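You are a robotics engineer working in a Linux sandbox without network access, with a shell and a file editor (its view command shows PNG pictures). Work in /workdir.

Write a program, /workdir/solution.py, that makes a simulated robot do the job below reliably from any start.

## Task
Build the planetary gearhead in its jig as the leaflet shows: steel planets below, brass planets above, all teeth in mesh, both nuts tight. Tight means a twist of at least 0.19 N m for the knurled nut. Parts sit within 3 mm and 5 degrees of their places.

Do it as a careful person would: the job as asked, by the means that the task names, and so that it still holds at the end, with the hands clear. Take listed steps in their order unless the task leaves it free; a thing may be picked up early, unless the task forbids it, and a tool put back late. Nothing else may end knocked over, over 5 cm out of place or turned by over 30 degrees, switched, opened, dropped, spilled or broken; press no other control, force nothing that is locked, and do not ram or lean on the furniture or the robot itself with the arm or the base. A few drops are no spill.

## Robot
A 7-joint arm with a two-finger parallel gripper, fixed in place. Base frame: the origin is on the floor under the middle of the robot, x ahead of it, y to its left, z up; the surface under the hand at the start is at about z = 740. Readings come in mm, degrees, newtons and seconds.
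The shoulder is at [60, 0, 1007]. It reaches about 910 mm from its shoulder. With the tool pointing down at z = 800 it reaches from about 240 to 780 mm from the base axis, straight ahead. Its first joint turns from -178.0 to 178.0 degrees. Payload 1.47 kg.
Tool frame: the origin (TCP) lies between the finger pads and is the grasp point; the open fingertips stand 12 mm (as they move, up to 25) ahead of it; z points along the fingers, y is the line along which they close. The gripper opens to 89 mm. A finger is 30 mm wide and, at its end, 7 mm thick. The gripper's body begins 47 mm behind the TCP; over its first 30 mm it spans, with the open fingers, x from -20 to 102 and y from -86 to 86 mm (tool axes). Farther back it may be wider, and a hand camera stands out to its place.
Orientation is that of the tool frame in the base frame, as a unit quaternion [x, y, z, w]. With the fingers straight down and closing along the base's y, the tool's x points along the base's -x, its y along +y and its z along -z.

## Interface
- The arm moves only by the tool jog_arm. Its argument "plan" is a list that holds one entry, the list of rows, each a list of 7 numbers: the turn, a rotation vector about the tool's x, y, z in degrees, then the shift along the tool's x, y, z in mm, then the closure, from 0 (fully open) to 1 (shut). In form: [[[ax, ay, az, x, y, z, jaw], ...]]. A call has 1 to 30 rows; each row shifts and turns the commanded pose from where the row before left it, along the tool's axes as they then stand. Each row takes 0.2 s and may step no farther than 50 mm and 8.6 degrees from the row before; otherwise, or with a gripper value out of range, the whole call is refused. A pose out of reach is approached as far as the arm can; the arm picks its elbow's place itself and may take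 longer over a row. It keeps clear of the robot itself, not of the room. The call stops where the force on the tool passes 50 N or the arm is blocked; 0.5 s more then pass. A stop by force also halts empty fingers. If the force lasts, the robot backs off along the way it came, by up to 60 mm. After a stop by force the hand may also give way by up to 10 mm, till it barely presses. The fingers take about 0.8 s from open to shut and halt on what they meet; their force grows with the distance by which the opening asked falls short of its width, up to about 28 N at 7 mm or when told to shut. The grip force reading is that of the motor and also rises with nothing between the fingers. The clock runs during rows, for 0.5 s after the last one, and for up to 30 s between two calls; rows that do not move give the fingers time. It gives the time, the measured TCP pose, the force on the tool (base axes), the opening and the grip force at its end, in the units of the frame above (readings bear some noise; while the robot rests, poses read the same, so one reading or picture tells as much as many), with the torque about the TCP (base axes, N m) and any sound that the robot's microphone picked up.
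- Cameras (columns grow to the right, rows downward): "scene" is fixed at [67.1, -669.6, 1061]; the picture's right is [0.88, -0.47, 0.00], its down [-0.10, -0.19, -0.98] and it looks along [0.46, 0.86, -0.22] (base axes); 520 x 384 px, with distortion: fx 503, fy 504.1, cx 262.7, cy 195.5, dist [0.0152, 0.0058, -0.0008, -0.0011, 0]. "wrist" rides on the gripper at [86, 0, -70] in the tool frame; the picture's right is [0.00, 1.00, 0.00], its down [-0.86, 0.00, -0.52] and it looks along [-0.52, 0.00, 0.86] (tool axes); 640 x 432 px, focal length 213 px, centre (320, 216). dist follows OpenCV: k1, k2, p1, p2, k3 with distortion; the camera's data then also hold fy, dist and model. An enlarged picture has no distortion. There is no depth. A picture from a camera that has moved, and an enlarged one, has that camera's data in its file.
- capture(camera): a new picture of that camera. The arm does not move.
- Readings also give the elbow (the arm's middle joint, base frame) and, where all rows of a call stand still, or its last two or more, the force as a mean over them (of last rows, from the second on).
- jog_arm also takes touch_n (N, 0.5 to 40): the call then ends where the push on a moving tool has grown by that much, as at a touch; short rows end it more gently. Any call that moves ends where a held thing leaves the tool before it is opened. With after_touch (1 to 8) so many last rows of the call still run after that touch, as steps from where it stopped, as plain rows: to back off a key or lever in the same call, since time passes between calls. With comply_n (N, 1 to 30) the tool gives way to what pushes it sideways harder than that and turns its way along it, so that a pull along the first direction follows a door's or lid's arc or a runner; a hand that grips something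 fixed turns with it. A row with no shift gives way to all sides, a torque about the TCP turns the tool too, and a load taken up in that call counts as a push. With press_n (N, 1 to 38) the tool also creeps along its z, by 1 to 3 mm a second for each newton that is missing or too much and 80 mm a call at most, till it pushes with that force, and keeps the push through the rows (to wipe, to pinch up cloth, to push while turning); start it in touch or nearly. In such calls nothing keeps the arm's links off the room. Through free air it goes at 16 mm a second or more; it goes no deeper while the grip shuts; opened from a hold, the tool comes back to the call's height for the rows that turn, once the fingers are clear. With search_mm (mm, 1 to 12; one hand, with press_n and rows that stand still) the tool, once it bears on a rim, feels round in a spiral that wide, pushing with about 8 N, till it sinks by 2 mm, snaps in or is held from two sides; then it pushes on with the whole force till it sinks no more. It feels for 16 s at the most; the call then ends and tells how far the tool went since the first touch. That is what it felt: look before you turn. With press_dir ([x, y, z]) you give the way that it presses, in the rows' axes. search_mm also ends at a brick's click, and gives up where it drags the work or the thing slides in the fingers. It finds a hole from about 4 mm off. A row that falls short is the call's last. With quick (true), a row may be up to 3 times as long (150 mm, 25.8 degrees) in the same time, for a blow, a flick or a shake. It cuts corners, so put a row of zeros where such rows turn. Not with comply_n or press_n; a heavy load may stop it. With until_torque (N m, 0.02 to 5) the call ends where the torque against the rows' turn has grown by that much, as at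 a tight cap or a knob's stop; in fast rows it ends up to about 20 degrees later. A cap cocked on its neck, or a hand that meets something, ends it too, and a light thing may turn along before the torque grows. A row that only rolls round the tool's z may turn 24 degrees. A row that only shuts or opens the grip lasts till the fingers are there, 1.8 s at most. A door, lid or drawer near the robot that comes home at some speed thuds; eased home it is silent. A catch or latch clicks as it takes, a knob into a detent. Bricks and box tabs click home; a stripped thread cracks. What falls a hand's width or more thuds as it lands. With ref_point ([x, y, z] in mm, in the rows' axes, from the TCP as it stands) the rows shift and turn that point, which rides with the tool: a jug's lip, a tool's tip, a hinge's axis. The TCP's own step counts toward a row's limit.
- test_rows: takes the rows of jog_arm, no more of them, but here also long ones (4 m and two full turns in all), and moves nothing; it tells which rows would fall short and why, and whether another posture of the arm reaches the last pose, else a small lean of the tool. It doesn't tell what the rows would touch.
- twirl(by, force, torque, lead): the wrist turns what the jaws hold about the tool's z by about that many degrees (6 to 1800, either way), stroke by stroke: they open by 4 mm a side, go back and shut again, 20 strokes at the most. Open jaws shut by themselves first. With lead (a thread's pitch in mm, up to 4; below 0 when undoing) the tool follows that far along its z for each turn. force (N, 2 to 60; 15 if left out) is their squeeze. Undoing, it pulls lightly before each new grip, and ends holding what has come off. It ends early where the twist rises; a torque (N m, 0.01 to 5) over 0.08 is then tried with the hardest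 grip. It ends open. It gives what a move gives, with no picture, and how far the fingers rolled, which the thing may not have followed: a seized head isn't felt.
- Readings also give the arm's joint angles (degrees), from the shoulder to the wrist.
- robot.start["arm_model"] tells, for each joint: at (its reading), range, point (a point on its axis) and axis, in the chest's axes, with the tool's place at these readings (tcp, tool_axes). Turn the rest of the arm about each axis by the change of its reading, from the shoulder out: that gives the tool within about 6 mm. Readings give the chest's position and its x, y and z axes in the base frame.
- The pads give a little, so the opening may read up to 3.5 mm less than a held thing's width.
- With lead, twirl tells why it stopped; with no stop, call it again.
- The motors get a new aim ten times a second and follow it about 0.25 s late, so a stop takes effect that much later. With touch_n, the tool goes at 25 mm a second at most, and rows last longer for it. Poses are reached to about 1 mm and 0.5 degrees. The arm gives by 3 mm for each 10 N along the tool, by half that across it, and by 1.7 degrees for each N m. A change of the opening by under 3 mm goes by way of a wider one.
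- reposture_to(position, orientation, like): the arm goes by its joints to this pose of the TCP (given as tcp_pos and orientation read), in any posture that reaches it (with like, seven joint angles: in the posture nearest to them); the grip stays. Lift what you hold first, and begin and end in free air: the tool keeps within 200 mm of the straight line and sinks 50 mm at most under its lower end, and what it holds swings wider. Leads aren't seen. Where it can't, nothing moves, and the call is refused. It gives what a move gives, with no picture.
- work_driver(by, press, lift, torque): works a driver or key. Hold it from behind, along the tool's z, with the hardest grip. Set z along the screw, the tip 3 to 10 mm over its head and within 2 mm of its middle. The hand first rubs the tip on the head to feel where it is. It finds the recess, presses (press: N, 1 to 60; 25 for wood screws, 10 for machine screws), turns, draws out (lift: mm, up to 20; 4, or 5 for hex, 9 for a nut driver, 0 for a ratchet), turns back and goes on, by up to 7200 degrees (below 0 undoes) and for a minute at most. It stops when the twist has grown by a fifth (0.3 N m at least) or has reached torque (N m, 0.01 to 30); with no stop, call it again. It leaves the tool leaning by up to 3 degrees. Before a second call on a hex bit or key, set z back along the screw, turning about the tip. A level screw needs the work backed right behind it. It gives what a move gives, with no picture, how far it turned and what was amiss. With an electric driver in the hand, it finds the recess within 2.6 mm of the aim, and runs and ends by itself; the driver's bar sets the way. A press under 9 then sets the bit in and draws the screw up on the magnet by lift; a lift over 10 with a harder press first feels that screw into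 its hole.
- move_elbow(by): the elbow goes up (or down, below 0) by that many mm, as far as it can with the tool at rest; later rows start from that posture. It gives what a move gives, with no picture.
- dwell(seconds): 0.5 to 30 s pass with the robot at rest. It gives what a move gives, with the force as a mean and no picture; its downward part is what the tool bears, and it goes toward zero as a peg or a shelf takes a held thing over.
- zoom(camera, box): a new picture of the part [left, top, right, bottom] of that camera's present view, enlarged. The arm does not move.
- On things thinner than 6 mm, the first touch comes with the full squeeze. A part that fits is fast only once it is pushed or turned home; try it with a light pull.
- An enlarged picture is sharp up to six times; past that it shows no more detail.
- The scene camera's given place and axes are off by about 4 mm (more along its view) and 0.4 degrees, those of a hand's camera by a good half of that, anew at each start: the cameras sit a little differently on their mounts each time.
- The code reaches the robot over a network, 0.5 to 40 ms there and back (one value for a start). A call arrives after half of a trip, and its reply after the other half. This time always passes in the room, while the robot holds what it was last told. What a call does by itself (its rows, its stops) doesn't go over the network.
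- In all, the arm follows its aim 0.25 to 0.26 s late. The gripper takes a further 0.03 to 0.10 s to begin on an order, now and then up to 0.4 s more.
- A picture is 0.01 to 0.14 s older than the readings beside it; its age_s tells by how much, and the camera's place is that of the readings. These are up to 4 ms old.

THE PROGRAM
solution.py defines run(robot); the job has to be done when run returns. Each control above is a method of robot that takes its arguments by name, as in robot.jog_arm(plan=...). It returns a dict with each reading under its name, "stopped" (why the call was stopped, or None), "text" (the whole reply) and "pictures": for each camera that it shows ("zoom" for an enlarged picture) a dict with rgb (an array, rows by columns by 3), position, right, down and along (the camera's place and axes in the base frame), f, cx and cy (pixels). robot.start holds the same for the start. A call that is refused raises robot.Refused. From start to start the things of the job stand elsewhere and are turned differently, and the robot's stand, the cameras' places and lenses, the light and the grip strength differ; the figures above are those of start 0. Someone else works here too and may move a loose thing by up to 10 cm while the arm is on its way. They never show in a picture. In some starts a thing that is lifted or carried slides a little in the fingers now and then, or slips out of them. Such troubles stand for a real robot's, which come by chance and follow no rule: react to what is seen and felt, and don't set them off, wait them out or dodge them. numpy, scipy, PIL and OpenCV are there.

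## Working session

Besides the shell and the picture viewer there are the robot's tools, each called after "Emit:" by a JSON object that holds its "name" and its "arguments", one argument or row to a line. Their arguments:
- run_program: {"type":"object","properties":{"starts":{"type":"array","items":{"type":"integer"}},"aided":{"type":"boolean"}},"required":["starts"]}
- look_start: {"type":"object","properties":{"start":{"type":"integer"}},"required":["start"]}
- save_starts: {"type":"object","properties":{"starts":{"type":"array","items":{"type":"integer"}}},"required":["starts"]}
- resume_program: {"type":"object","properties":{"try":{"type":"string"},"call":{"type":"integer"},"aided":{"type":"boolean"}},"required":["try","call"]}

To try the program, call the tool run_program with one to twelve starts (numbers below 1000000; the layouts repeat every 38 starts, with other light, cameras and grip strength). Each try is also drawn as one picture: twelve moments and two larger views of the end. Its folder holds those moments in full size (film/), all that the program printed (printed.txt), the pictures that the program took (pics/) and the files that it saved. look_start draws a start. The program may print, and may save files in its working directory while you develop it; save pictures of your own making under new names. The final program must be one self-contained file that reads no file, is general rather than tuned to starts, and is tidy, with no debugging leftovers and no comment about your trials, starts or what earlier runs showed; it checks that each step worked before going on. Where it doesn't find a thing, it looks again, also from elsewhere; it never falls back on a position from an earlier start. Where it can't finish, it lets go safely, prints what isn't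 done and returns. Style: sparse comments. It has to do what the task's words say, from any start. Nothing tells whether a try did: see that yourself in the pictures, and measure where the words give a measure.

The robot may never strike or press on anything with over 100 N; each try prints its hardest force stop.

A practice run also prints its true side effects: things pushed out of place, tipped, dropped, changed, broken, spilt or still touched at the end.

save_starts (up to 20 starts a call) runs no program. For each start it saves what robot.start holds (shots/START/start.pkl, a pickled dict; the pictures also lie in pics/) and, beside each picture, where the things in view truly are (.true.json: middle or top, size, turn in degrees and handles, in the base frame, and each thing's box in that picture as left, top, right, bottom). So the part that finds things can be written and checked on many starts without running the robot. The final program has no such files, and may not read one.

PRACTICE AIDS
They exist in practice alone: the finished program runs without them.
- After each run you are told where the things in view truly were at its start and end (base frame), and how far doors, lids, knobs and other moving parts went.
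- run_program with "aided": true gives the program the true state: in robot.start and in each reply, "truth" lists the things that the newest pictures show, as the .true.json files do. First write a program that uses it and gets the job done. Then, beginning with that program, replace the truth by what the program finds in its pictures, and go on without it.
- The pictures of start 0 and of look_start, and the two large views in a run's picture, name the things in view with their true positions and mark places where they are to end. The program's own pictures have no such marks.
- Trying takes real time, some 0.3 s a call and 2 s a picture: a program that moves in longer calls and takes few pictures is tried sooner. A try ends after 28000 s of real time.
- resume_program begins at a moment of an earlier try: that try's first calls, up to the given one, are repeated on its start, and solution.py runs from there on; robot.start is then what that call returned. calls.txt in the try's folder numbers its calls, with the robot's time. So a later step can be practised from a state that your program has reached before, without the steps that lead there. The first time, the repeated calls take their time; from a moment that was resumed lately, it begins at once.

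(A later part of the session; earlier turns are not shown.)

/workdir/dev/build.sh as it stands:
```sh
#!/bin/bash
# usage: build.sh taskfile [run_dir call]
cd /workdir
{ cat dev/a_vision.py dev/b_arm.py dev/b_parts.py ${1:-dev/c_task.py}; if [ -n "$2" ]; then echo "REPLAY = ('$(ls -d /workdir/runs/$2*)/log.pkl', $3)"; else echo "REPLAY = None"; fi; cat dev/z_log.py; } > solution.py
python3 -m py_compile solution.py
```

```bash
cd /workdir; cat dev/b_arm.py dev/b_parts.py dev/b_find.py
```

```text
# ---------------------------------------------------------------- the arm

OPEN = 89.0
SHOULDER = np.array([60.0, 0.0, 1007.0])
FLIP = np.diag([1.0, -1.0, -1.0])
CAMERA = np.array([86.0, 0.0, -70.0])
LEVEL = np.zeros(3)
ROLL_LIMIT = 160.0


class Trouble(Exception):
    pass


def tip_ahead(gap):
    """How far the fingertips stand ahead of the TCP."""
    return np.sqrt(55.0 ** 2 - (gap / 2 - 9.0) ** 2) - 30.0


def azimuth(p):
    return float(np.degrees(np.arctan2(p[1] - SHOULDER[1], p[0] - SHOULDER[0])))


def hand_boxes(shut, wide):
    """Room that the hand needs between two openings: x from, x to, |y| from, |y| to, farthest z."""
    tip, out = max(tip_ahead(shut), tip_ahead(wide)), wide / 2
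    boxes = [(-15, 15, shut / 2, out + 7, tip), (-11, 11, shut / 2, out + 14, tip - 8.5),
             (-24, 30, -1, 52, -47), (28, 104, -1, 22, -47), (-48, 104, -1, 56, -77)]
    for rise in range(0, 36, 4):
        outer = min(out + 16 + (rise + 2) * (1.58 - 0.01 * wide), 58 + 0.33 * wide)
        boxes.append((-13, 13, shut / 2 - rise, outer, tip - 41 - rise))
    return np.array(boxes, float)


def clearance(tool, boxes, points):
    """Least distance (below 0: overlap) of the points from the hand, as it comes along its z."""
    local = (points - tool.p) @ tool.R
    local = local[(np.abs(local[:, 1]) < 110) & (np.abs(local[:, 0] - 28) < 100)]
    if not len(local):
        return 25.0
    x, y, z = local[:, :1], np.abs(local[:, 1:2]), local[:, 2:]
    apart = np.stack([np.maximum(boxes[:, 0] - x, x - boxes[:, 1]), np.maximum(boxes[:, 2] - y, y - boxes[:, 3]),
                      z - boxes[:, 4]])
    distance = np.linalg.norm(np.maximum(apart, 0), axis=0) + np.minimum(apart.max(0), 0)
    return float(min(distance.min(), 25.0))


class Aim(Pose):
    """A tool pose. The heading of the tool's x is not wrapped, so it also fixes the wrist's roll."""

    def __init__(self, p, heading, lean=LEVEL):
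        self.heading, self.lean = float(heading), np.array(lean, float)
        super().__init__(p, rot(lean) @ rot_z(heading) @ FLIP)

    @staticmethod
    def of(pose, near=None):
        near = azimuth(pose.p) if near is None else near
        turned = Pose(pose.p, pose.R @ FLIP)
        return Aim(pose.p, near + wrap(turned.yaw - near), lean_of(turned.R[:, 2]))

    def shifted(self, by):
        return Aim(self.p + by, self.heading, self.lean)

    def at_height(self, z):
        return self.shifted(UP * (z - self.p[2]))

    def backed(self, by):
        return self.shifted(-by * self.R[:, 2])

    def toward(self, other, t, turn=None):
        turn = t if turn is None else turn
        return Aim(self.p + t * (other.p - self.p), self.heading + turn * (other.heading - self.heading),
                   self.lean + turn * (other.lean - self.lean))

    def in_reach(self, margin=8.0):
        flange = self.p - 247.0 * self.R[:, 2]
        inward = SHOULDER - flange
        inward = unit(inward - (inward @ self.R[:, 2]) * self.R[:, 2])
        stretch = np.linalg.norm(flange + 76.0 * inward - SHOULDER)
        return 150.0 < stretch < 645.0 - margin and abs(azimuth(self.p) - self.heading) <= ROLL_LIMIT


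class Arm:
    """pose is the last reading; aim is the commanded pose, from which rows go on."""

    def __init__(self, robot):
        self.robot = robot
        self.mount = np.zeros(6)
        self.jaw = 0.0
        self.read(robot.start)
        view = View(robot.start['pictures']['wrist'], self.mount)
        self.camera = Pose(CAMERA, self.pose.R.T @ view.told.R)
        self.offset = view.told.p - self.pose.apply(CAMERA)
        self.focal, self.centre, self.size = view.f, view.centre, view.size

    def read(self, reply, expected=None, steady=False):
        measured = Pose(reply['tcp_pos'], Rotation.from_quat(reply['orientation']).as_matrix())
        near = azimuth(measured.p) - reply['joint angles'][6] if expected is None else expected.heading
        self.pose = Aim.of(measured, near)
        self.gap = float(reply['finger_gap'])
        self.force = np.array(reply.get('mean force', reply['force']), float)
        self.reply = reply
        if expected is None or reply['stopped'] or np.linalg.norm(rotvec(expected.R.T @ measured.R)) > 0.8:
            self.aim = self.pose
        else:
            steady = steady and np.linalg.norm(expected.p - measured.p) < 1.3
            self.aim = expected.toward(self.pose, 0.4 if steady else 1.0, 0.3)
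        return reply

    def run(self, rows, **options):
        rows = np.array(rows, float)
        for i in range(0, len(rows), 30):
            batch, expected = rows[i:i + 30], self.aim
            for row in batch:
                expected = Aim.of(expected * Pose(row[3:6], rot(row[:3])), expected.heading)
            steady = 'comply_n' in options or not batch[:, :6].any()
            if self.read(self.robot.jog_arm(plan=[batch.tolist()], **options), expected, steady)['stopped']:
                break
        return self.reply['stopped']

    def still(self, count=1):
        return [[0, 0, 0, 0, 0, 0, self.jaw]] * count

    def rows_through(self, aims, step, turn=8.0):
        rows, last = [], self.aim
        for aim in aims:
            tipping = np.linalg.norm(aim.lean - last.lean)
            count = max(np.linalg.norm(aim.p - last.p) / step, (abs(aim.heading - last.heading) + tipping) / turn)
            count = max(1, int(np.ceil(count)))
            previous = last
            for i in range(count):
                here = last.toward(aim, (i + 1) / count)
                change = previous.inverse() * here
                rows.append([*rotvec(change.R), *change.p, self.jaw])
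                previous = here
            last = aim
        return rows

    def move(self, *aims, step=40.0, **options):
        return self.run(self.rows_through(aims, step) + self.still(), **options)

    def glide(self, aim, step=5.0, comply=30.0, **options):
        """A short move in the compliant mode, which lands more exactly."""
        return self.run(self.rows_through([aim], step, 3.0), comply_n=comply, **options)

    def settle(self, aim):
        for _ in range(3):
            self.glide(aim)
            if np.linalg.norm((aim.p - self.aim.p) * [1, 1, 0.5]) < 0.25:
                return

    def set_gap(self, gap):
        self.jaw = float(np.clip(1 - gap / OPEN, 0, 1))
        self.run(self.still(2))

    def unwind(self, aim):
        """Goes by the joints to the aim, with the elbow up."""
        turn = azimuth(aim.p)
        self.read(self.robot.reposture_to(
            position=aim.p.tolist(), orientation=Rotation.from_matrix(aim.R).as_quat().tolist(),
            like=[turn, 0.0, 0.0, 110.0, 0.0, 70.0, turn - aim.heading]), aim)

    def look(self, point, radius):
        """An enlarged picture of the ball about the point."""
        d = (self.pose * self.camera).inverse().apply(point)
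        middle = self.centre + self.focal * d[:2] / d[2]
        half = radius * self.focal * np.linalg.norm(d) / d[2] ** 2
        half = np.clip(half / self.size[1], 1 / 12, 0.5) * self.size
        middle = np.clip(middle, half, self.size - half)
        box = [int(round(v)) for v in (*(middle - half), *(middle + half))]
        return View(self.robot.zoom(camera='wrist', box=box)['pictures']['zoom'], self.mount, self.offset)


# ---------------------------------------------------------------- the parts

def disc_points(radius, z, at=(0, 0), step=3.0):
    out = [[at[0], at[1], z]]
    for r in np.arange(radius, 0.1, -2 * step):
        out += [polar(r, a, z) + [at[0], at[1], 0] for a in np.linspace(0, 360, int(6.3 * r / step) + 5)[1:]]
    return np.array(out)


def box_points(x0, x1, y0, y1, z, step=4.0):
    x, y = np.meshgrid(np.linspace(x0, x1, int((x1 - x0) / step) + 2), np.linspace(y0, y1, int((y1 - y0) / step) + 2))
    return np.c_[x.ravel(), y.ravel(), np.full(x.size, z)]


def eared_points(z):
    return np.vstack([disc_points(30, z), box_points(29, 48, -8, 8, z), box_points(-48, -29, -8, 8, z)])


def carrier_points(top):
    return np.vstack([disc_points(21.3, top)] + [disc_points(2.5, top + 11.6, polar(PIN_RADIUS, a)) for a in (0, 120, 240)])


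def either_end(*angles):
    return [a + end for a in angles for end in (0, 180)]


class Kind:
    """width: between the fingers; tip: fingertips above the foot; face: height of the main face;
    period: the turn after which it looks the same; grips: headings of the hand; tops: its upper surface."""

    def __init__(self, name, label, width, tip, face, period, grips, tops):
        self.name, self.label, self.width, self.tip, self.face = name, label, width, tip, face
        self.period, self.grips, self.tops = period, grips, tops
        self.shape = SHAPES[name]
        self.radius = float(np.hypot(tops[:, 0], tops[:, 1]).max())


ANY = list(range(0, 360, 15))
BETWEEN_TEETH = list(range(15, 360, 30))
STUD_TOPS = np.vstack([disc_points(3, 95, (s * STUD, 0)) for s in (1, -1)])
HOUSING = Kind('housing', 'output housing', 60, 17, 28, 180, either_end(0, 10, -10),
               np.vstack([eared_points(28), STUD_TOPS]))
OUTPUT = Kind('output', 'output carrier', 42.6, 46, 52.2, 120, ANY, carrier_points(52.2))
MIDDLE = Kind('middle', 'middle carrier', 42.6, 15, 20.4, 120, ANY, carrier_points(20.4))
STEEL = Kind('steel', 'steel planet', 19, 4.5, 12, 30, BETWEEN_TEETH, disc_points(9.65, 12, step=2))
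BRASS = Kind('brass', 'brass planet', 19, 4.5, 12, 30, BETWEEN_TEETH, disc_points(9.65, 12, step=2))
RING = Kind('ring', 'toothed ring', 60, 6, 21.5, 180, either_end(0, 12, -12, 24, -24), eared_points(21.5))
SUN = Kind('sun', 'sun gear', 12, 18, 24, 30, ANY, np.vstack([disc_points(9.65, 14), disc_points(6, 33)]))
COVER = Kind('cover', 'input cover', 60, 2, 10, 180, either_end(0, 12, -12, 24, -24),
             np.vstack([eared_points(10), disc_points(17.6, 12)]))
NUT = Kind('nut', 'knurled nut', 25, 9, 20, 30, ANY, disc_points(12.5, 20))
KINDS = {k.name: k for k in (HOUSING, OUTPUT, MIDDLE, STEEL, BRASS, RING, SUN, COVER, NUT)}
JIG_TOPS = np.vstack([box_points(-48, 48, -25, 25, JIG_TOP), box_points(-70, 70, -50, 50, 10),
                      *[box_points(34 * s + min(0, 12 * s), 34 * s + max(0, 12 * s), -15, 15, JIG_TOP + 6) for s in (1, -1)]])
STAND_TOPS = box_points(-70, 70, -34, 34, 24)


class Part:
    def __init__(self, kind, pose):
        self.kind, self.pose = kind, pose

    @property
    def face(self):
        return self.pose.apply(UP * self.kind.face)

    @property
    def tops(self):
        return self.pose.apply(self.kind.tops)


def grip_of(kind, heading, offset=0.0):
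    """The tool's pose in the part's frame."""
    return Aim(UP * (kind.tip + tip_ahead(kind.width)) - polar(offset, heading), heading)


# ---------------------------------------------------------------- finding things

CIRCLES = {'housing': (28, (29.8, 12.85, 7.9)), 'output': (52, (21.0,)), 'middle': (20, (21.0,)),
           'steel': (12, (6.58, 3.4)), 'brass': (12, (6.58, 3.4)), 'ring': (21, (29.8, 27.3)),
           'sun': (32, (5.6,)), 'cover': (11, (29.8, 17.58)), 'nut': (20, (12.08, 3.2))}
PATCHES = {'housing': (17, 27), 'output': (2, 12), 'middle': (2, 12), 'steel': (4.2, 5.8), 'brass': (4.2, 5.8),
           'ring': (28.2, 29), 'sun': (0.5, 3), 'cover': (20, 27), 'nut': (4.5, 10.5)}
COLOURS = {'housing': 'blue', 'cover': 'blue', 'brass': 'brass', 'nut': 'brass'}


class Plan:
    """A square grid over a piece of the bench."""

    def __init__(self, low, high, step):
        self.low, self.step = np.array(low, float), step
        self.xy = np.stack(np.meshgrid(np.arange(low[0], high[0], step), np.arange(low[1], high[1], step)), -1)

    @staticmethod
    def under(view, step):
        corners = view.on_plane(np.array([[0, 0], [0, 1], [1, 0], [1, 1]]) * view.size, BENCH_Z)[:, :2]
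        below = view.camera.p[:2]
        return Plan(np.maximum(corners.min(0), below - 450), np.minimum(corners.max(0), below + 450), step)

    def draw(self, view, z, image):
        pixels = view.project(np.dstack([self.xy, np.full(self.xy.shape[:2], z)]))
        return view.sample(pixels, image), view.inside(pixels, 2)


def edge_field(rgb):
    """Edge strength (0 to 1) times the cosine and the sine of twice the edges' direction."""
    gx, gy = cv2.Sobel(rgb, -1, 1, 0) / 4, cv2.Sobel(rgb, -1, 0, 1) / 4
    c, s = (gx * gx - gy * gy).sum(-1), 2 * (gx * gy).sum(-1)
    size = np.sqrt(np.hypot(c, s)) + 1e-3
    return [v / (size * (size + 12.0)) for v in (c, s)]


def circle_score(field, radius):
    n = int(radius) + 3
    x, y = np.meshgrid(np.arange(-n, n + 1.0), np.arange(-n, n + 1.0))
    band, turn = np.exp(-((np.hypot(x, y) - radius) / 0.7) ** 2), 2 * np.arctan2(y, x)
    band /= band.sum()
    return sum(cv2.filter2D(f, -1, (band * w).astype(np.float32), borderType=cv2.BORDER_CONSTANT)
               for f, w in zip(field, (np.cos(turn), np.sin(turn))))


def colour_name(rgb):
    r, g, b = rgb + 6.0
    if r > 1.22 * b and r > 0.92 * g:
        return 'brass'
    if b > 1.22 * max(r, g):
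        return 'blue'
    return 'green' if g > 1.2 * r and g > b else 'grey'


def face_colour(view, kind, pose):
    points = [polar(r, a, CIRCLES[kind.name][0]) for r in np.linspace(*PATCHES[kind.name], 3) for a in range(5, 360, 20)]
    return np.median(view.sample(view.project(pose.apply(points))), axis=0)


def crispness(shape, view, pose):
    """Edge strength across the model's edges less that along them, so that clutter counts for nothing."""
    points, tangents, ridge = shape.seen_from(pose.inverse().apply(view.camera.p))
    points, tangents = pose.apply(points), tangents @ pose.R.T
    seen = view.inside(view.project(points), 5)
    across = view.response(points, tangents, ridge, np.array([-0.15, 0, 0.15]))[0].max(-1)
    along = view.response(points, np.cross(tangents, unit(points - view.camera.p)), ridge & False, np.zeros(1))[0][:, 0]
    return float(np.where(ridge, across, across - along).sum() / max(seen.sum(), 0.85 * len(seen)))


def candidates(view, kinds, bench, least=0.22):
    plan, fields, out = Plan.under(view, 0.7), {}, []
    for kind in kinds:
        z, radii = CIRCLES[kind.name]
        if z not in fields:
            rgb, seen = plan.draw(view, bench + z, view.smooth)
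            fields[z] = [f * seen for f in edge_field(rgb)]
        weights = np.sqrt(radii) / np.sqrt(radii).sum()
        score = sum(w * circle_score(fields[z], r / plan.step) for w, r in zip(weights, radii))
        peaks = np.argwhere((score >= cv2.dilate(score, np.ones((15, 15)))) & (score > least))
        for i, j in sorted(peaks.tolist(), key=lambda ij: -score[ij[0], ij[1]])[:12]:
            out.append((kind, upright([*plan.xy[i, j], bench]), float(score[i, j])))
    return out


def identify(view, kind, pose):
    """The fitted pose of such a part, and how well it fits."""
    if colour_name(face_colour(view, kind, pose)) != COLOURS.get(kind.name, 'grey'):
        return pose, 0.0
    if kind is not NUT:
        pose = best_turn(kind.shape, view, pose, kind.period, 2, 0.3)
    pose, _ = refine(kind.shape, [view], pose, reaches=(1.2, 0.8, 0.5))
    return pose, crispness(kind.shape, view, pose)
```

```bash
cd /workdir; cat dev/t3.py; cat dev/z_log.py; cat dev/lib.py
```

```text
import itertools
NAMES = {'output housing': ('housing', 0), 'output carrier': ('output', 90), 'middle carrier': ('middle', 90), 'sun gear': ('sun', 15),
         'steel planet gear': ('steel', 0), 'brass planet gear': ('brass', 0), 'toothed ring': ('ring', 0), 'input cover': ('cover', 0), 'knurled nut': ('nut', 0)}
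UPRIGHT = (50, 50, 50, 0.01, 0.01, 50)


def risk(room):
    return float(np.exp(-room / 2.0))


class Job:
    def __init__(self, robot):
        self.robot, self.arm = robot, Arm(robot)
        self.loose = [Part(KINDS[NAMES[t['name']][0]], upright([*t['centre'][:2], BENCH_Z], t['yaw'] + NAMES[t['name']][1])) for t in robot.start['truth'] if t['name'] in NAMES]
        self.fixed = [upright([*t['centre'][:2], BENCH_Z], t['yaw']).apply(STAND_TOPS) for t in robot.start['truth'] if 'stand' in t['name']]
        self.built = []
        self.part = self.held = None

    def obstacles(self, without=None):
        return np.vstack(self.fixed + [p.tops for p in self.loose + self.built if p is not without])

    def safe_height(self, aims):
        points, a = self.obstacles(self.part), self.arm
        boxes = hand_boxes(0, OPEN * (1 - a.jaw) if self.held is None else a.gap)
        boxes[0, 4] = tip_ahead(a.gap if self.held else OPEN * (1 - a.jaw))
        if self.held is not None:
            r = self.part.kind.radius + 3
            boxes = np.vstack([boxes, [self.held.p[0] - r, self.held.p[0] + r, -1, min(r, 48), self.held.p[2] + 1]])
        z = BENCH_Z + boxes[:, 4].max() + 14
        for aim in aims:
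            while clearance(aim.at_height(z), boxes, points) < 12:
                z += 5
        return z

    def travel(self, aim):
        a = self.arm
        count = int(np.linalg.norm(aim.p - a.aim.p) / 15 + abs(aim.heading - a.aim.heading) / 10) + 2
        z = self.safe_height([a.aim.toward(aim, t) for t in np.linspace(0, 1, count)])
        a.move(a.aim.at_height(max(z, a.aim.p[2])), aim.at_height(max(z, aim.p[2])), aim)

    def view_from(self, point, heading, height, back=0.0, roll=0.0):
        aim = Aim([0, 0, 0], heading, polar(roll, heading))
        eye = point + rot(aim.lean) @ (UP * height + polar(back, heading))
        aim = aim.shifted(eye - aim.R @ CAMERA)
        self.travel(aim.at_height(max(aim.p[2], self.safe_height([aim]))))

    def find_jig(self, guess):
        views = []
        for heading, height, back, roll in ((90, 165, 0, 0), (90, 170, 86, 20), (135, 260, 60, 0), (30, 165, 40, -20), (-30, 165, 40, 20), (-90, 165, 0, 0), (-135, 260, 100, 0), (-90, 170, 86, -20)):
            self.view_from(guess.apply(UP * JIG_TOP), heading, height, back, roll)
            views.append(self.arm.look(guess.apply(UP * JIG_TOP), 58))
        self.jig, self.arm.mount, n, e = calibrate(views, guess, np.zeros(6))
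        self.fixed.append(self.jig.apply(JIG_TOPS))
        note('jig', self.jig.p, self.jig.yaw, self.arm.mount, n, e)

    def fit(self, tag, part, view, sigma=STANDING, span=3, turn=0, axes=np.eye(3)):
        shape, old = part.kind.shape, part.pose
        pose = best_shift(shape, view, old, span, 0.5)
        if turn:
            pose = best_turn(shape, view, pose, turn, 2)
        part.pose, s = refine(shape, [view], pose, sigma, axes=axes)
        keep_fit(tag, part.kind.name, view, part.pose)
        note(tag, part.kind.name, part.pose.p, 'moved', part.pose.p - old.p, rotvec(part.pose.R @ old.R.T), 'yaw', part.pose.yaw, 'sup', s)
        return s

    def overhead(self, part, radius=None):
        a = self.arm
        self.view_from(part.face, a.aim.heading, 170, 5)
        return a.look(part.face, radius or part.kind.radius + 4)

    def in_hand(self):
        a, part = self.arm, self.part
        part.pose = a.pose * self.held
        self.fit('hand', part, a.look(part.face, part.kind.radius + 4), (50, 50, 0.1, 1, 1, 50), 1.5, axes=a.pose.R)
        self.held = a.pose.inverse() * part.pose

    def place_costs(self, kind, target, offset, points, slack):
        boxes, out = hand_boxes(kind.width, kind.width + slack), {}
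        for heading in kind.grips:
            aim = Aim.of(target * grip_of(kind, heading, offset))
            if aim.in_reach():
                out[heading] = risk(clearance(aim, boxes, points)) + 0.004 * abs(offset) + 2e-4 * abs(aim.heading - azimuth(aim.p))
        return out

    def plan(self, part, target, slack):
        kind, points = part.kind, self.obstacles(part)
        boxes, options = hand_boxes(kind.width, kind.width + 8), []
        for offset in (0, 3, -3, 6, -6) if kind in (STEEL, BRASS) else (0,):
            places = self.place_costs(kind, target, offset, points, slack)
            for heading in kind.grips:
                aim = Aim.of(part.pose * grip_of(kind, heading, offset))
                if aim.in_reach():
                    cost = risk(clearance(aim, boxes, points) - 2) + 2e-4 * abs(aim.heading - azimuth(aim.p))
                    cost += 0.004 * abs(wrap(heading, 180)) * (kind.period == 180)
                    options += [(cost + c, heading, offset, h - heading) for h, c in places.items() if (h - heading) % kind.period == 0]
        cost, heading, offset, turn = min(options)
        note('plan', kind.name, cost, heading, offset, turn)
        return grip_of(kind, heading, offset), target * upright([0, 0, 0], turn)

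    def fetch(self, kind, target, slack):
        a = self.arm
        part = min((p for p in self.loose if p.kind is kind), key=lambda p: np.linalg.norm(p.pose.p - self.jig.p))
        part.pose.p[2] = self.jig.p[2]
        grip, target = self.plan(part, target, slack)
        a.jaw = 1 - (kind.width + 8) / OPEN
        rise = kind.tops[:, 2].max() - kind.tip + 10 if kind is not HOUSING else 25
        self.travel(Aim.of(part.pose * grip).backed(rise))
        self.fit('before', part, a.look(part.face, kind.radius + 6))
        aim = Aim.of(part.pose * grip)
        a.settle(aim.backed(rise))
        stop = a.glide(aim, touch_n=5)
        a.set_gap(0)
        note('gripped', kind.name, stop, a.pose.p - aim.p, a.gap, a.force, a.reply['gripper_force'])
        self.part, self.held = part, a.pose.inverse() * part.pose
        self.loose.remove(part)
        a.glide(a.aim.backed(15), step=8)
        self.in_hand()
        return target

    def hover(self, target, rise):
        a = self.arm
        self.travel(Aim.of(target.shifted(UP * rise) * self.held.inverse()))
        self.in_hand()
        above = Aim.of(target.shifted(UP * rise) * self.held.inverse())
        a.settle(above)
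        note('above', a.pose.p - above.p, 'lean', above.lean, a.pose.heading)
        return above

    def insert(self, target, rise, touch=6):
        a = self.arm
        above = self.hover(target, rise)
        if self.part.kind is MIDDLE:
            for off, turn, mode in (((0, 0), 0, 's'), ((0, 0), 0, 'p'), ((-.6, 0), 0, 'p'), ((1, 0), 0, 'p'), ((0, 1), 0, 'p'), ((0, -1), 0, 'p'), ((1, 0), 0, 's'), ((0, 1.5), 0, 's'), ((0, 0), 8, 'p'), ((0, 0), -8, 's'), ((0, 0), 15, 's')):
                aim = Aim(above.p + [*off, 0], above.heading + turn, above.lean)
                a.settle(aim)
                stop = a.glide(aim.shifted(-UP * (rise + 4)), step=3, comply=3, touch_n=4)
                at = lambda: ((a.pose * self.held).p - target.p, wrap((a.pose * self.held).yaw - target.yaw), a.force, a.reply['t'])
                note(off, turn, mode, 'touch', *at())
                if at()[0][2] > 2:
                    if mode == 's':
                        a.run(a.still(2), press_n=6, search_mm=2)
                    else:
                        a.run(a.still(10), press_n=6, comply_n=1)
                    note('    then', *at(), a.reply['stopped'], [k for k in a.reply if k not in ('stopped', 'text', 't', 'tcp_pos', 'orientation', 'force', 'mean force', 'moment', 'finger_gap', 'gripper_force', 'joint angles', 'elbow', 'chest position', 'chest axes', 'truth', 'pictures')])
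                a.glide(a.aim.at_height(above.p[2]), comply=2)
            self.in_hand()
            raise Trouble
        stop = a.glide(above.shifted(-UP * (rise + 4)), step=3, comply=3, touch_n=touch)
        self.part.pose = a.pose * self.held
        note('insert', self.part.kind.name, (stop or '')[:30], 'part at', self.part.pose.p - target.p, wrap(self.part.pose.yaw - target.yaw), a.force, 'over base', self.part.pose.p[2] - getattr(self, 'base', self.jig).p[2])
        self.side()

    def side(self):
        self.robot.zoom(camera='scene', box=[265, 185, 355, 252])

    def release(self, slack):
        a, part = self.arm, self.part
        a.set_gap(part.kind.width + slack)
        note('released', a.gap, a.force)
        a.glide(a.aim.shifted(UP * 20), step=7)
        self.built.append(part)
        self.part = self.held = None
        return part

    def put(self, kind, target, rise, slack=6):
        target = self.fetch(kind, target, slack)
        self.insert(target, rise)
        part = self.release(slack)
        self.fit('placed', part, self.overhead(part), UPRIGHT if kind.period >= 120 else STANDING, 2)
        return part

    def pin_pose(self, carrier, i):
        turn = carrier.pose.yaw - self.base.yaw
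        return upright(carrier.pose.apply(polar(PIN_RADIUS, 120 * i, carrier.kind.face)), self.base.yaw - 2 * turn)

    def planets(self, kind, carrier):
        free = [0, 1, 2]
        while free:
            points = self.obstacles()
            points = points[np.linalg.norm(points - carrier.face, axis=1) < 130]
            def cost(order):
                total, extra = 0, []
                for i in order:
                    t = self.pin_pose(carrier, i)
                    total += min(min(self.place_costs(kind, t, d, np.vstack([points] + extra), 4).values()) for d in (0, 3, -3, 6, -6))
                    extra.append(t.apply(kind.tops))
                return total
            i = min(itertools.permutations(free), key=cost)[0]
            free.remove(i)
            planet = self.put(kind, self.pin_pose(carrier, i), 16, 4)
            self.fit('carrier', carrier, self.arm.look(carrier.face, 30), STANDING, 1)
            want = self.pin_pose(carrier, i)
            note('planet off', planet.pose.p - want.p, wrap(planet.pose.yaw - want.yaw, 30), 'theta', carrier.pose.yaw - self.base.yaw)

    def level(self, z, turn=0.0):
        return self.base * upright(UP * z, turn)


def run(robot):
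    try:
        go(robot)
    except Trouble:
        pass


def go(robot):
    j = Job(robot)
    a = j.arm
    a.unwind(Aim([450, 100, 950], 62))
    j.find_jig(upright([540, 50, BENCH_Z], 90))
    housing = j.put(HOUSING, j.jig.shifted(UP * 26), 22)
    j.base = housing.pose * upright(UP * 28)
    output = j.put(OUTPUT, j.level(-43, 24), 48)
    j.planets(STEEL, output)
    j.put(RING, j.level(0), 72)
    turn = output.pose.yaw - j.base.yaw
    middle = j.put(MIDDLE, j.level(9, (4 * turn) % 30), 17)
    j.planets(BRASS, middle)
    j.put(RING, j.level(21.5), 51)
    j.put(SUN, j.level(29.4, 15 + 4 * (middle.pose.yaw - j.base.yaw)), 17)
    j.put(COVER, j.level(43), 29)
    for s in (1, -1):
        target = j.fetch(NUT, j.base * upright([s * STUD, 0, 67]), 8)
        j.insert(target, 5, 3)
        for _ in range(5):
            a.read(robot.twirl(by=1800, force=15, torque=0.28, lead=1.0))
            note(a.reply['text'])
            j.side()
            if a.reply['stopped']:
                break
        j.release(10)


# ---- development logging
import pickle as _pk, time as _time, os as _os
np.set_printoptions(precision=2, suppress=True, linewidth=220)
_LOG = []
_FITS = []


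class _Rec:
    def __init__(self, robot, replay=None, upto=0):
        self._r, self.Refused = robot, robot.Refused
        self._replay, self._upto, self._n = replay, upto, 0
        self.start = replay[0][2] if replay else robot.start
        _LOG.append(('start', {}, self.start))

    def __getattr__(self, name):
        def call(**k):
            self._n += 1
            if self._n <= self._upto:
                n, _, out = self._replay[self._n]
                assert n == name, ('replay differs', self._n, n, name)
                if isinstance(out, str):
                    _LOG.append((name, k, out))
                    raise self.Refused(out)
                out = dict(out)
                out['pictures'] = {c: dict(p, rgb=cv2.imdecode(p['rgb'], 1)) for c, p in out['pictures'].items()}
            else:
                try:
                    out = getattr(self._r, name)(**k)
                except self.Refused as e:
                    _LOG.append((name, k, str(e)))
                    raise
            keep = dict(out)
            keep['pictures'] = {c: dict(p, rgb=cv2.imencode('.png', np.asarray(p['rgb']))[1]) for c, p in out.get('pictures', {}).items()}
            _LOG.append((name, k, keep))
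            return out
        return call


def note(*a):
    print('[%d]' % (len(_LOG) - 1), *[round(float(x), 2) if isinstance(x, (float, np.floating)) else x for x in a])


def keep_fit(tag, kind, view, pose):
    _FITS.append((tag, kind, len(_LOG) - 1, view.camera.p, view.camera.R, pose.p, pose.R))


_run = run


def run(robot):
    replay = _pk.load(open(REPLAY[0], 'rb'))[0] if REPLAY else None
    t = _time.time()
    try:
        _run(_Rec(robot, replay, REPLAY[1] if REPLAY else 0))
    finally:
        _pk.dump((_LOG, _FITS), open('log.pkl', 'wb'))
        print('real', round(_time.time() - t), 's')
import json,time
exec(open('/workdir/dev/show.py').read().split("if __name__")[0])
for f in ('b_arm','b_parts','b_find'): exec(open('/workdir/dev/%s.py'%f).read())
np.set_printoptions(precision=2,suppress=True,linewidth=220)
NAMES = {'output housing': ('housing', 0), 'output carrier': ('output', 90), 'middle carrier': ('middle', 90), 'sun gear': ('sun', 15),
         'steel planet gear': ('steel', 0), 'brass planet gear': ('brass', 0), 'toothed ring': ('ring', 0), 'input cover': ('cover', 0), 'knurled nut': ('nut', 0)}
def truth(L,n=0): return [(NAMES[t['name']][0],np.array(t['centre'][:2]),t['yaw']+NAMES[t['name']][1]) for t in L[n][2]['truth'] if t['name'] in NAMES]
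def zooms(L):
    st=L[0][2];off=np.array(st['pictures']['wrist']['position'])-Pose(st['tcp_pos'],Rotation.from_quat(st['orientation']).as_matrix()).apply(CAMERA)
    return [(n,View(picture(L,n),np.zeros(6),off)) for n in range(1,len(L)) if L[n][0]=='zoom' and L[n][1]['camera']=='wrist']
def loadrun(name): return pickle.load(open('/workdir/runs/%s/log.pkl'%name,'rb'))
```

View /workdir/start0/pics/000_scene.png

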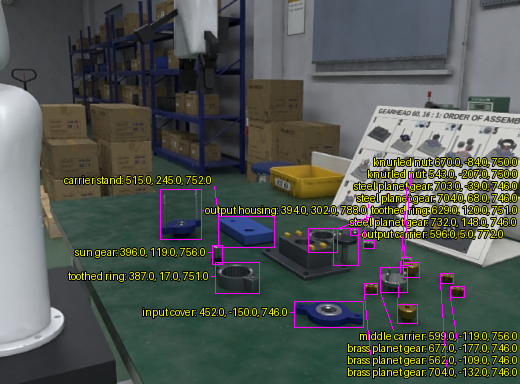

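View /workdir/start0/pics/000_wrist.png

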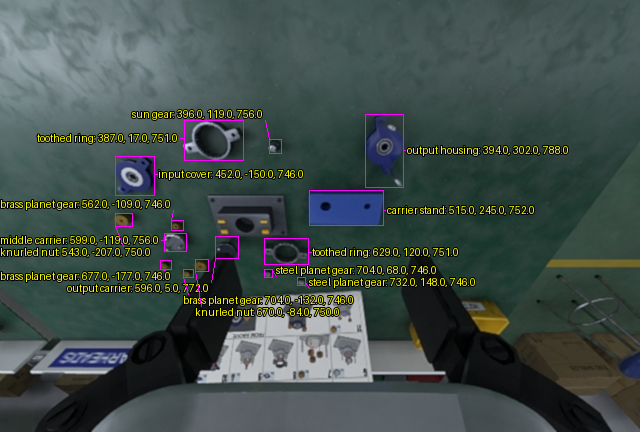

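```bash
cd /workdir; ls runs runs/010*; cat runs/010*/printed.txt | cut -c1-220 | head -120; cat dev/show.py dev/calls.py dev/t4.py
```

```text
runs:
001_start0
003_start0
004_start0
005_start0
006_start0
007_start0
008_start0
009_start0
010_start0
011_start0
012_start0
012_start1
012_start10
012_start11
012_start2
012_start3
012_start4
012_start5
012_start6
012_start7
012_start8
012_start9

runs/010_start0:
calls.txt
film
film.png
log.pkl
pics
printed.txt
solution.py
[17] jig [540.22  51.31 740.34] 90.03 [-0.81  1.17  0.24  0.06 -0.09 -0.02] 28 0.11
[17] plan housing 0.08 180 0 -180
[19] before housing [394.33 302.43 740.34] moved [ 0.33  0.43 -0.  ] [ 0.   -0.   -0.13] yaw -163.13 sup 0.44
[22] gripped housing None [ 0.27 -0.73  0.33] 59.8 [-0.58 -1.37  1.97] 27.7
[24] hand housing [394.57 303.93 755.41] moved [ 0.22  0.41 -0.03] [ 0.16 -0.22  0.  ] yaw -163.25 sup 0.44
[26] hand housing [542.23  51.47 786.75] moved [ 1.77  0.61 -0.15] [ 0.18 -0.41  0.15] yaw -89.73 sup 0.47
[28] above [-0.47 -0.03 -0.29] lean [-0.35  0.19  0.  ] 89.92
[29] insert housing stopped in row 9: the force on part at [ 0.35  0.19 -0.09] -0.01 [-1.6  0.2 -1.8] over base 25.91
[31] released 66.4 [ 0.05  0.22 -0.13]
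[34] placed housing [540.56  51.77 766.75] moved [-0.01  0.26  0.51] [0.   0.   0.07] yaw -89.9 sup 0.61
[34] plan output 0.23 30 0 0
[36] before output [595.65   6.47 740.34] moved [-0.35  1.47  0.  ] [ 0.  -0.   0.3] yaw -39.7 sup 0.53
[41] gripped output None [ 0.35 -0.17 -0.05] 42.4 [-0.26 -0.31  0.23] 27.6
[43] hand output [595.37   6.5  755.61] moved [-0.09  0.73  0.07] [-1.    0.14 -0.1 ] yaw -39.8 sup 0.52
[45] hand output [538.44  51.65 798.92] moved [-0.98 -0.34  0.08] [-0.27  0.26  0.14] yaw -65.79 sup 0.5
[47] above [-0.5  -0.34  0.27] lean [ 0.79 -1.19  0.  ] -35.89
[48] insert output stopped in row 18: the force o part at [-0.47 -0.5  -1.64] 0.11 [-0.3  1.  -0.3] over base -44.64
[50] released 48.9 [-0.12 -0.25  0.25]
[53] placed output [540.35  50.75 748.31] moved [ 0.26 -0.53 -1.81] [0.   0.   0.52] yaw -65.27 sup 0.47
[53] plan steel 0.16 285 3 -90
[55] before steel [704.74  68.76 740.34] moved [0.74 0.76 0.  ] [-0.    0.   -0.04] yaw 78.96 sup 0.55
[59] gripped steel None [0.05 0.15 0.46] 18.7 [0.09 0.18 0.15] 27.3
[61] hand steel [704.28  69.79 755.12] moved [-0.17  1.23 -0.02] [ 0.13 -0.43  0.06] yaw 79.02 sup 0.53
[63] hand steel [552.92  64.93 816.9 ] moved [ 1.49 -0.16 -0.01] [-0.18 -0.37 -0.19] yaw 130.6 sup 0.82
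[66] above [0.58 0.44 0.08] lean [-0.19  0.21  0.  ] 55.54
[67] insert steel stopped in row 7: the force on part at [0.49 0.18 2.19] -0.25 [0.1 0.4 1. ] over base 7.94
[69] released 22.8 [-0.01  0.13 -0.03]
[72] placed steel [550.02  65.05 802.7 ] moved [-0.4   0.32  0.  ] [-0.   -0.    0.08] yaw 130.67 sup 0.92
[73] carrier output [541.45  50.63 748.31] moved [ 1.09 -0.11  0.  ] [-0.    0.    0.28] yaw -64.99 sup 0.41
[73] planet off [-0.93  0.56  2.19] 0.4 theta 24.91
[73] plan steel 0.14 15 3 210
[75] before steel [703.36 -37.61 740.34] moved [0.36 1.39 0.  ] [-0.    0.    0.49] yaw 6.49 sup 0.66
[78] gripped steel None [ 0.44  0.11 -0.34] 18.7 [-0.07 -0.28  0.2 ] 28.1
[80] hand steel [703.22 -37.   755.02] moved [-0.04  0.7  -0.02] [-0.06  0.15 -0.07] yaw 6.42 sup 0.72
[82] hand steel [548.45  36.9  818.02] moved [ 0.92  0.19 -0.02] [ 0.31 -0.07  0.13] yaw 70.5 sup 0.87
[84] above [-0.43 -0.36  0.33] lean [-0.18 -0.05  0.  ] 85.06
[85] insert steel stopped in row 7: the force on part at [0.45 0.03 2.14] -0.1 [-0.8  0.   1.2] over base 7.95
[87] released 22.6 [-0.22  0.29  0.23]
[90] placed steel [548.85  35.78 802.7 ] moved [-0.03  0.25 -0.  ] [ 0.   -0.    0.04] yaw 70.22 sup 0.91
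[91] carrier output [540.37  50.88 748.31] moved [-1.08  0.25  0.  ] [-0.    0.    0.21] yaw -64.78 sup 0.47
[91] planet off [1.45 0.01 2.14] 0.37 theta 25.12
[91] plan steel 0.21 15 6 120
[93] before steel [732.45 149.16 740.34] moved [0.45 1.16 0.  ] [0.   0.   0.52] yaw -14.48 sup 0.59
[96] gripped steel None [-0.05 -0.5  -0.54] 18.7 [0.46 0.07 0.52] 28.9
[98] hand steel [732.37 149.92 755.54] moved [ 0.01  0.71 -0.01] [ 0.1   0.41 -0.  ] yaw -14.48 sup 0.6
[100] hand steel [524.03  54.08 817.65] moved [-0.29  0.28 -0.01] [0.39 0.31 0.08] yaw -19.9 sup 0.48
[101] above [-0.47 -0.01 -0.08] lean [-0.42 -0.71  0.  ] -4.93
[102] insert steel stopped in row 7: the force on part at [ 0.46 -0.13  2.53] 0.25 [-0.6 -0.4  0.5] over base 8.24
[104] released 22.8 [0.06 0.26 0.2 ]
[107] placed steel [524.7   52.09 803.  ] moved [ 0.74 -0.16 -0.  ] [ 0.   -0.   -0.07] yaw -19.97 sup 0.94
[108] carrier output [541.19  50.72 748.31] moved [ 0.82 -0.16 -0.  ] [ 0.    0.   -0.06] yaw -64.84 sup 0.42
[108] planet off [ 0.38 -0.14  2.53] 0.05 theta 25.06
[108] plan ring 0.4 -24 0 180
[110] before ring [629.3  121.03 740.34] moved [ 0.3   1.03 -0.  ] [ 0.   -0.   -0.27] yaw 80.73 sup 0.76
[115] gripped ring None [ 0.6  -0.93  0.53] 59.8 [ 0.06 -0.33  0.16] 27.9
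[117] hand ring [628.92 121.   755.45] moved [ 0.42 -0.64 -0.09] [ 0.25 -0.03 -0.19] yaw 80.54 sup 0.72
[119] hand ring [540.95  51.98 865.55] moved [ 0.02 -0.15  0.  ] [-0.06 -0.21  0.13] yaw 90.38 sup 0.72
[120] above [0.46 0.38 0.1 ] lean [-0.19  0.01  0.  ] 65.66
[121] insert ring stopped in row 26: the force o part at [-0.    0.12 -0.5 ] -0.23 [-0.8 -0.5 -2.3] over base -0.5
[123] released 66.8 [-0.26 -0.12 -0.49]
[126] placed ring [540.98  52.04 793.75] moved [ 0.43  0.16 -0.5 ] [-0.    0.   -0.16] yaw 89.7 sup 0.6
[126] plan middle 0.19 285 0 -240
[128] before middle [ 598.17 -117.95  740.34] moved [-0.83  1.05  0.  ] [-0.   -0.   -0.08] yaw 71.92 sup 0.6
[132] gripped middle None [0.23 0.35 0.45] 42.4 [-0.27  0.12  0.05] 27.5
[134] hand middle [ 597.45 -116.86  755.2 ] moved [-0.12  0.89  0.06] [-1.34 -0.41  0.51] yaw 72.43 sup 0.54
[136] hand middle [540.03  52.17 819.76] moved [-0.75  0.4   0.03] [0.23 0.44 0.1 ] yaw 40.37 sup 0.48
[139] above [ 0.76 -0.52 -0.61] lean [ 1.03 -0.6   0.  ] -35.02
[140] insert middle stopped in row 5: the force on part at [ 1.11 -0.04 10.49] 0.02 [-0.8  0.4  0. ] over base 19.49
[142] released 48.7 [-0.35 -0.19  0.03]
[145] placed middle [540.71  53.47 814.3 ] moved [-0.94  1.76  0.06] [-0.    0.   -0.36] yaw 40.0 sup 0.33
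[145] plan brass 0.14 315 3 -240
[147] before brass [ 562.57 -107.53  740.34] moved [0.57 1.47 0.  ] [0.  0.  0.3] yaw 31.3 sup 0.47
[150] gripped brass None [0.54 0.32 0.56] 18.6 [ 0.06 -0.1   0.2 ] 28.0
[152] hand brass [ 562.69 -106.11  754.82] moved [ 0.32  1.52 -0.02] [0.03 0.2  0.09] yaw 31.39 sup 0.52
[154] hand brass [545.38  36.64 850.41] moved [ 1.51  1.47 -0.03] [0.54 0.12 0.14] yaw 130.17 sup 0.86
[157] above [-0.41 -0.41 -0.42] lean [-0.22 -0.24  0.  ] 84.89
[158] insert brass stopped in row 6: the force on part at [ 1.87 -1.33  6.68] -0.19 [-0.2  0.6 -0.4] over base 46.61
[160] released 23.1 [-0.03  0.03 -0.02]
[163] placed brass [545.25  35.23 841.36] moved [-0.11 -0.31 -0.  ] [0.   0.   0.38] yaw 130.47 sup 0.26
[164] carrier middle [540.94  52.52 814.3 ] moved [ 0.23 -0.95 -0.  ] [-0.   -0.   -0.01] yaw 39.99 sup 0.37
[164] planet off [ 1.53 -0.7   6.68] 0.16 theta 129.9
[164] plan brass 0.31 15 0 30
[166] before brass [ 704.11 -130.53  740.34] moved [0.11 1.47 0.  ] [ 0.    0.   -0.43] yaw -23.43 sup 0.57
[169] gripped brass None [ 0.09 -0.17  0.66] 18.7 [0.03 0.07 0.07] 27.4
[171] hand brass [ 703.92 -129.64  754.83] moved [-0.4   1.3  -0.01] [0.34 0.56 0.23] yaw -23.21 sup 0.64
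[173] hand brass [554.21  62.55 850.7 ] moved [ 1.7   0.17 -0.02] [ 0.21 -0.78 -0.37] yaw 39.72 sup 0.78
[174] above [ 0.47 -0.   -0.42] lean [ 0.35  0.37 -0.  ] 55.44
[175] insert brass  part at [ 0.38 -0.03 -3.92] -0.07 [-0.4 -0.2 -0.4] over base 36.14
[177] released 22.7 [-0.07 -0.09 -0.05]
[180] placed brass [553.09  63.03 830.9 ] moved [-0.97 -0.21 -0.  ] [ 0.  -0.  -2.6] yaw 37.64 sup 0.62
[181] carrier middle [541.86  52.91 814.3 ] moved [ 0.92  0.39 -0.  ] [-0.    0.   -0.39] yaw 39.61 sup 0.33
[181] planet off [-1.58 -0.54 -3.92] -3.44 theta 129.51
[181] plan brass 0.28 105 6 240
[183] before brass [ 677.39 -175.95  740.34] moved [0.39 1.05 0.  ] [0.  0.  0.3] yaw -110.7 sup 0.61
[186] gripped brass None [-0.22 -0.44 -0.34] 18.6 [ 0.16 -0.06  0.18] 28.4
[188] hand brass [ 677.62 -175.01  756.02] moved [ 0.03  0.74 -0.02] [ 0.07  0.67 -0.04] yaw -110.74 sup 0.6
[190] hand brass [525.12  59.43 848.58] moved [-0.33  0.02 -0.02] [0.03 0.   0.06] yaw -108.85 sup 0.45
[191] above [0.43 0.04 0.27] lean [ 0.04 -0.56  0.  ] -3.67
[192] insert brass stopped in row 7: the force on part at [ 0.74 -0.3   0.87] -0.05 [ 0.4 -0.1  0.1] over base 40.72
[194] released 22.8 [0.06 0.15 0.26]
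[197] placed brass [528.6   59.95 835.48] moved [1.88 1.53 0.  ] [0.   0.   1.17] yaw -107.8 sup 0.21
[198] carrier middle [540.79  53.78 814.3 ] moved [-1.07  0.87  0.  ] [-0.   -0.    0.12] yaw 39.73 sup 0.31
[198] planet off [3.7  0.4  0.87] 1.35 theta 129.63
[198] plan ring 0.06 0 0 180
[200] before ring [387.78  18.89 740.34] moved [0.78 1.89 0.  ] [ 0.   -0.    0.42] yaw -74.58 sup 0.68
[203] gripped ring None [-0.38  0.12  0.22] 60.2 [-0.38 -0.06  0.29] 28.0
[205] hand ring [388.12  19.55 755.86] moved [0.14 0.26 0.02] [-0.   -0.09 -0.29] yaw -74.72 sup 0.65
[207] hand ring [541.43  53.13 867.38] moved [ 0.8   2.35 -0.18] [ 0.28 -0.13  0.1 ] yaw 90.27 sup 0.71
[208] above [ 0.02 -0.14 -0.09] lean [-0.3  -0.14  0.  ] 90.32
[209] insert ring stopped in row 15: the force o part at [ 0.48 -0.23 16.6 ] 0.01 [ 0.8 -0.4 -1. ] over base 38.1
[211] released 66.7 [ 0.14 -0.14  0.01]
[214] placed ring [540.82  51.98 832.9 ] moved [-0.2   0.46  0.04] [-0.    0.   -0.23] yaw 89.88 sup 0.58
[214] plan sun 10.7 105 0 90
[216] before sun [397.24 120.27 740.34] moved [1.24 1.27 0.  ] [-0.   -0.   -0.31] yaw -95.31 sup 0.4
[219] gripped sun None [-0.24 -0.87 -0.36] 12.4 [ 0.23 -0.28  0.04] 28.0
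[221] hand sun [395.65 120.49 755.52] moved [-2.19  0.12 -0.02] [ 0.27 -0.48 -3.19] yaw -98.62 sup 0.27
[223] hand sun [537.52  49.85 841.91] moved [-1.08  0.29 -0.03] [-0.22  0.77  2.53] yaw 176.01 sup 0.34
[226] above [ 0.01 -0.64 -0.43] lean [ 0.49 -0.68  0.  ] -80.83
[227] insert sun stopped in row 5: the force on part at [ 0.78 -0.3  10.47] -0.04 [-0.1 -0.3  1.8] over base 39.87
[229] released 17.4 [-0.05  0.    0.04]
# usage: show.py run_dir [cols scale] [tags or call numbers...]  -> /tmp/a.png with overlays
import sys,pickle
exec(open('/workdir/dev/a_vision.py').read())
def load(run):
    import glob
    d=glob.glob('/workdir/runs/%s*'%run)[0]
    return pickle.load(open(d+'/log.pkl','rb'))
def picture(L,n):
    p=list(L[n][2]['pictures'].values())[-1];return dict(p,rgb=cv2.imdecode(p['rgb'],1) if n else p['rgb'])
def overlay(im,v,kind,pose,col=(255,0,0)):
    P,_,_=SHAPES[kind].seen_from(pose.inverse().apply(v.camera.p))
    for q in v.project(pose.apply(P)): cv2.circle(im,tuple(int(x) for x in np.round(q*16)),10,col,-1,cv2.LINE_AA,4)
def montage(ims,cols,sc,out='/tmp/a.png'):
    h=max(i.shape[0] for i in ims);w=max(i.shape[1] for i in ims)
    o=np.zeros((h*((len(ims)+cols-1)//cols),w*cols,3),'u1')
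    for k,i in enumerate(ims): o[k//cols*h:k//cols*h+i.shape[0],k%cols*w:k%cols*w+i.shape[1]]=i
    cv2.imwrite(out,cv2.resize(o,None,fx=sc,fy=sc,interpolation=cv2.INTER_AREA if sc<1 else cv2.INTER_CUBIC)[...,::-1])
bright=lambda im:(255*(im/255)**.7).astype('u1')
if __name__=='__main__':
    L,F=load(sys.argv[1]);cols,sc=int(sys.argv[2]),float(sys.argv[3]);sel=sys.argv[4:]
    ns=[n for n in range(1,len(L)) if not isinstance(L[n][2],str) and L[n][2]['pictures']]
    def want(n):
        for s in sel:
            if s[0].isdigit():
                a=[int(x) for x in s.split('-')]
                if a[0]<=n<=a[-1]: return True
            elif any(f[2]==n and s in f[0]+' '+f[1] for f in F): return True
        return not sel
    ims=[]
    for n in filter(want,ns):
        p=picture(L,n);im=bright(p['rgb']);v=View(p,np.zeros(6));t=str(n)
        for f in F:
            if f[2]==n:
                v.camera=Pose(f[3],f[4]);overlay(im,v,f[1],Pose(f[5],f[6]));t+=' '+f[0]+' '+f[1]
        if im.shape[1]==640 and p['f']>220: im=im[:,80:560].copy()
        cv2.putText(im,t[:40],(4,18),0,.6,(255,255,0),2);ims.append(im)
    print(len(ims));montage(ims,cols,sc)
import sys
exec(open('/workdir/dev/show.py').read().split("if __name__")[0])
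np.set_printoptions(precision=2,suppress=True,linewidth=220)
L,F=load(sys.argv[1])
for n in range(int(sys.argv[2]),min(len(L),int(sys.argv[3])+1)):
    name,k,o=L[n]
    if isinstance(o,str): print(n,name,'REFUSED',o);continue
    if name=='zoom' or name=='capture': print(n,name);continue
    R=Rotation.from_quat(o['orientation']).as_matrix()
    s=''
    if name=='jog_arm':
        rows=np.array(k['plan'][0]);s='%d rows d=%s r=%s jaw %.2f %s'%(len(rows),R@rows[:,3:6].sum(0),R@rows[:,:3].sum(0),rows[-1,6],{a:b for a,b in k.items() if a!='plan'})
    else: s=str(k)
    q=Pose([0,0,0],R@np.diag([1,-1,-1.]))
    print(n,name[:4],s,'->t%.1f'%o['t'],np.array(o['tcp_pos']),'h%.1f'%q.yaw,lean_of(q.R[:,2])[:2],'F',np.array(o['force']),'gap',o['finger_gap'],(o['stopped'] or '')[:50])
def run(robot):
    a = Arm(robot)
    turns = [-44, -22, 0, 22, 44]
    if azimuth(a.pose.p) > 0:
        turns.reverse()
    for i, turn in enumerate(turns):
        foot = SHOULDER * [1, 1, 0] + UP * BENCH_Z
        aim = Aim([0, 0, 0], turn + 90)
        aim = aim.shifted(foot + polar(540, turn, 330) + polar(50, turn + 90) - aim.R @ CAMERA)
        if i == 0:
            a.unwind(aim)
        stop = a.move(aim)
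        if stop:
            note(stop)
        for r in (395, 690):
            a.look(foot + polar(r, turn), 145)
```

```bash
cd /workdir; sed -i 's#dev/b_parts.py \${1#dev/b_parts.py dev/b_find.py ${1#' dev/build.sh; cat dev/build.sh; dev/build.sh dev/t3.py; sed -n 120,160p runs/010*/printed.txt | cut -c1-400
```

```text
#!/bin/bash
# usage: build.sh taskfile [run_dir call]
cd /workdir
{ cat dev/a_vision.py dev/b_arm.py dev/b_parts.py dev/b_find.py ${1:-dev/c_task.py}; if [ -n "$2" ]; then echo "REPLAY = ('$(ls -d /workdir/runs/$2*)/log.pkl', $3)"; else echo "REPLAY = None"; fi; cat dev/z_log.py; } > solution.py
python3 -m py_compile solution.py
[229] released 17.4 [-0.05  0.    0.04]
[232] placed sun [541.61  52.47 834.63] moved [0.3  1.03 0.  ] [ 0.   -0.   -0.83] yaw 172.74 sup 0.14
[232] plan cover 1.1 0 0 180
[234] before cover [ 452.66 -148.46  740.34] moved [ 0.66  1.54 -0.  ] [-0.   -0.   -0.41] yaw -49.41 sup 0.62
[237] gripped cover None [ 0.24 -0.24 -0.17] 60.1 [-0.23 -0.05  0.15] 27.8
[239] hand cover [ 453.12 -147.6   755.52] moved [ 1.09  0.74 -0.02] [-0.2  -0.36  0.16] yaw -49.25 sup 0.59
[241] hand cover [542.45  53.1  867.84] moved [ 1.82  1.95 -0.27] [-0.05 -0.04  0.18] yaw 90.36 sup 0.63
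[242] above [ 0.36 -0.2   0.49] lean [-0.06 -0.15  0.  ] 89.92
[243] insert cover stopped in row 5: the force on part at [ 1.63 -0.71 22.79] 0.18 [-0.4  0.6  0.5] over base 65.79
[245] released 66.0 [-0.01 -0.09  0.24]
[248] placed cover [540.62  52.93 859.11] moved [-1.54  1.9  -1.43] [-0.   0.   0.1] yaw 90.38 sup 0.45
[248] plan nut 0.45 300 0 -270
[250] before nut [670.09 -83.08 740.34] moved [ 0.09  0.92 -0.  ] [ -0.     0.   -18.12] yaw 29.88 sup 0.57
[254] gripped nut None [ 0.11 -0.12  0.47] 24.9 [ 0.21 -0.47  0.29] 28.2
[256] hand nut [670.46 -81.94 754.84] moved [ 0.66  0.74 -0.  ] [ -0.03  -0.06 -11.89] yaw 17.98 sup 0.63
[258] hand nut [538.68  13.94 867.65] moved [-0.46  0.43 -0.  ] [ 0.11 -0.08 -0.37] yaw 0.08 sup 0.72
[259] above [-0.01  0.04 -0.2 ] lean [ 0.03  0.19 -0.  ] -47.8
[260] insert nut stopped in row 2: the force on part at [ 0.02 -0.41  4.4 ] -0.02 [ 0.1 -0.5 -0.6] over base 71.38
[262] t: 361.5
tcp_pos: [536.6, 12.4, 904.4]
orientation: [0.981, 0.193, 0.0, 0.002]
force: [-0.1, -0.2, 0.9]
mean force: [0.06, 0.05, 0.2]
moment: [0.0, 0.03, -0.02]
finger_gap: 0.0
gripper_force: 22.4
joint angles: [7.3, 5.4, -5.9, 121.4, 0.5, 53.1, -21.0]
elbow: [141.5, 4.9, 1294.3]
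chest position: [-0.0, -0.1, 1007.0]
chest axes: [[1.0, 0.0, 0.0], [0.0, 1.0, 0.0], [0.0, 0.0, 1.0]]
heard: thud
fingers rolled: 470.0
strokes: 4
stopped: the grip shut on nothing
[264] released 34.8 [-0.06  0.03  0.07]
[265] plan nut 0.45 195 0 -30
[267] before nut [ 543.1  -205.91  740.34] moved [0.1  1.09 0.  ] [ 0.   -0.   -3.07] yaw 130.93 sup 0.57
[272] gripped nut None [ 0.5   0.11 -0.13] 24.8 [-0.19  0.1   0.14] 28.2
[274] hand nut [ 543.21 -204.    755.54] moved [ 0.13  1.87 -0.  ] [-0.15 -0.03  6.83] yaw 137.76 sup 0.67
[276] hand nut [540.24  92.94 867.85] moved [1.76 1.31 0.  ] [ 0.05 -0.17  3.51] yaw -116.44 sup 0.89
[279] above [0.04 0.08 0.17] lean [ 0.13  0.24 -0.  ] 64.58
```

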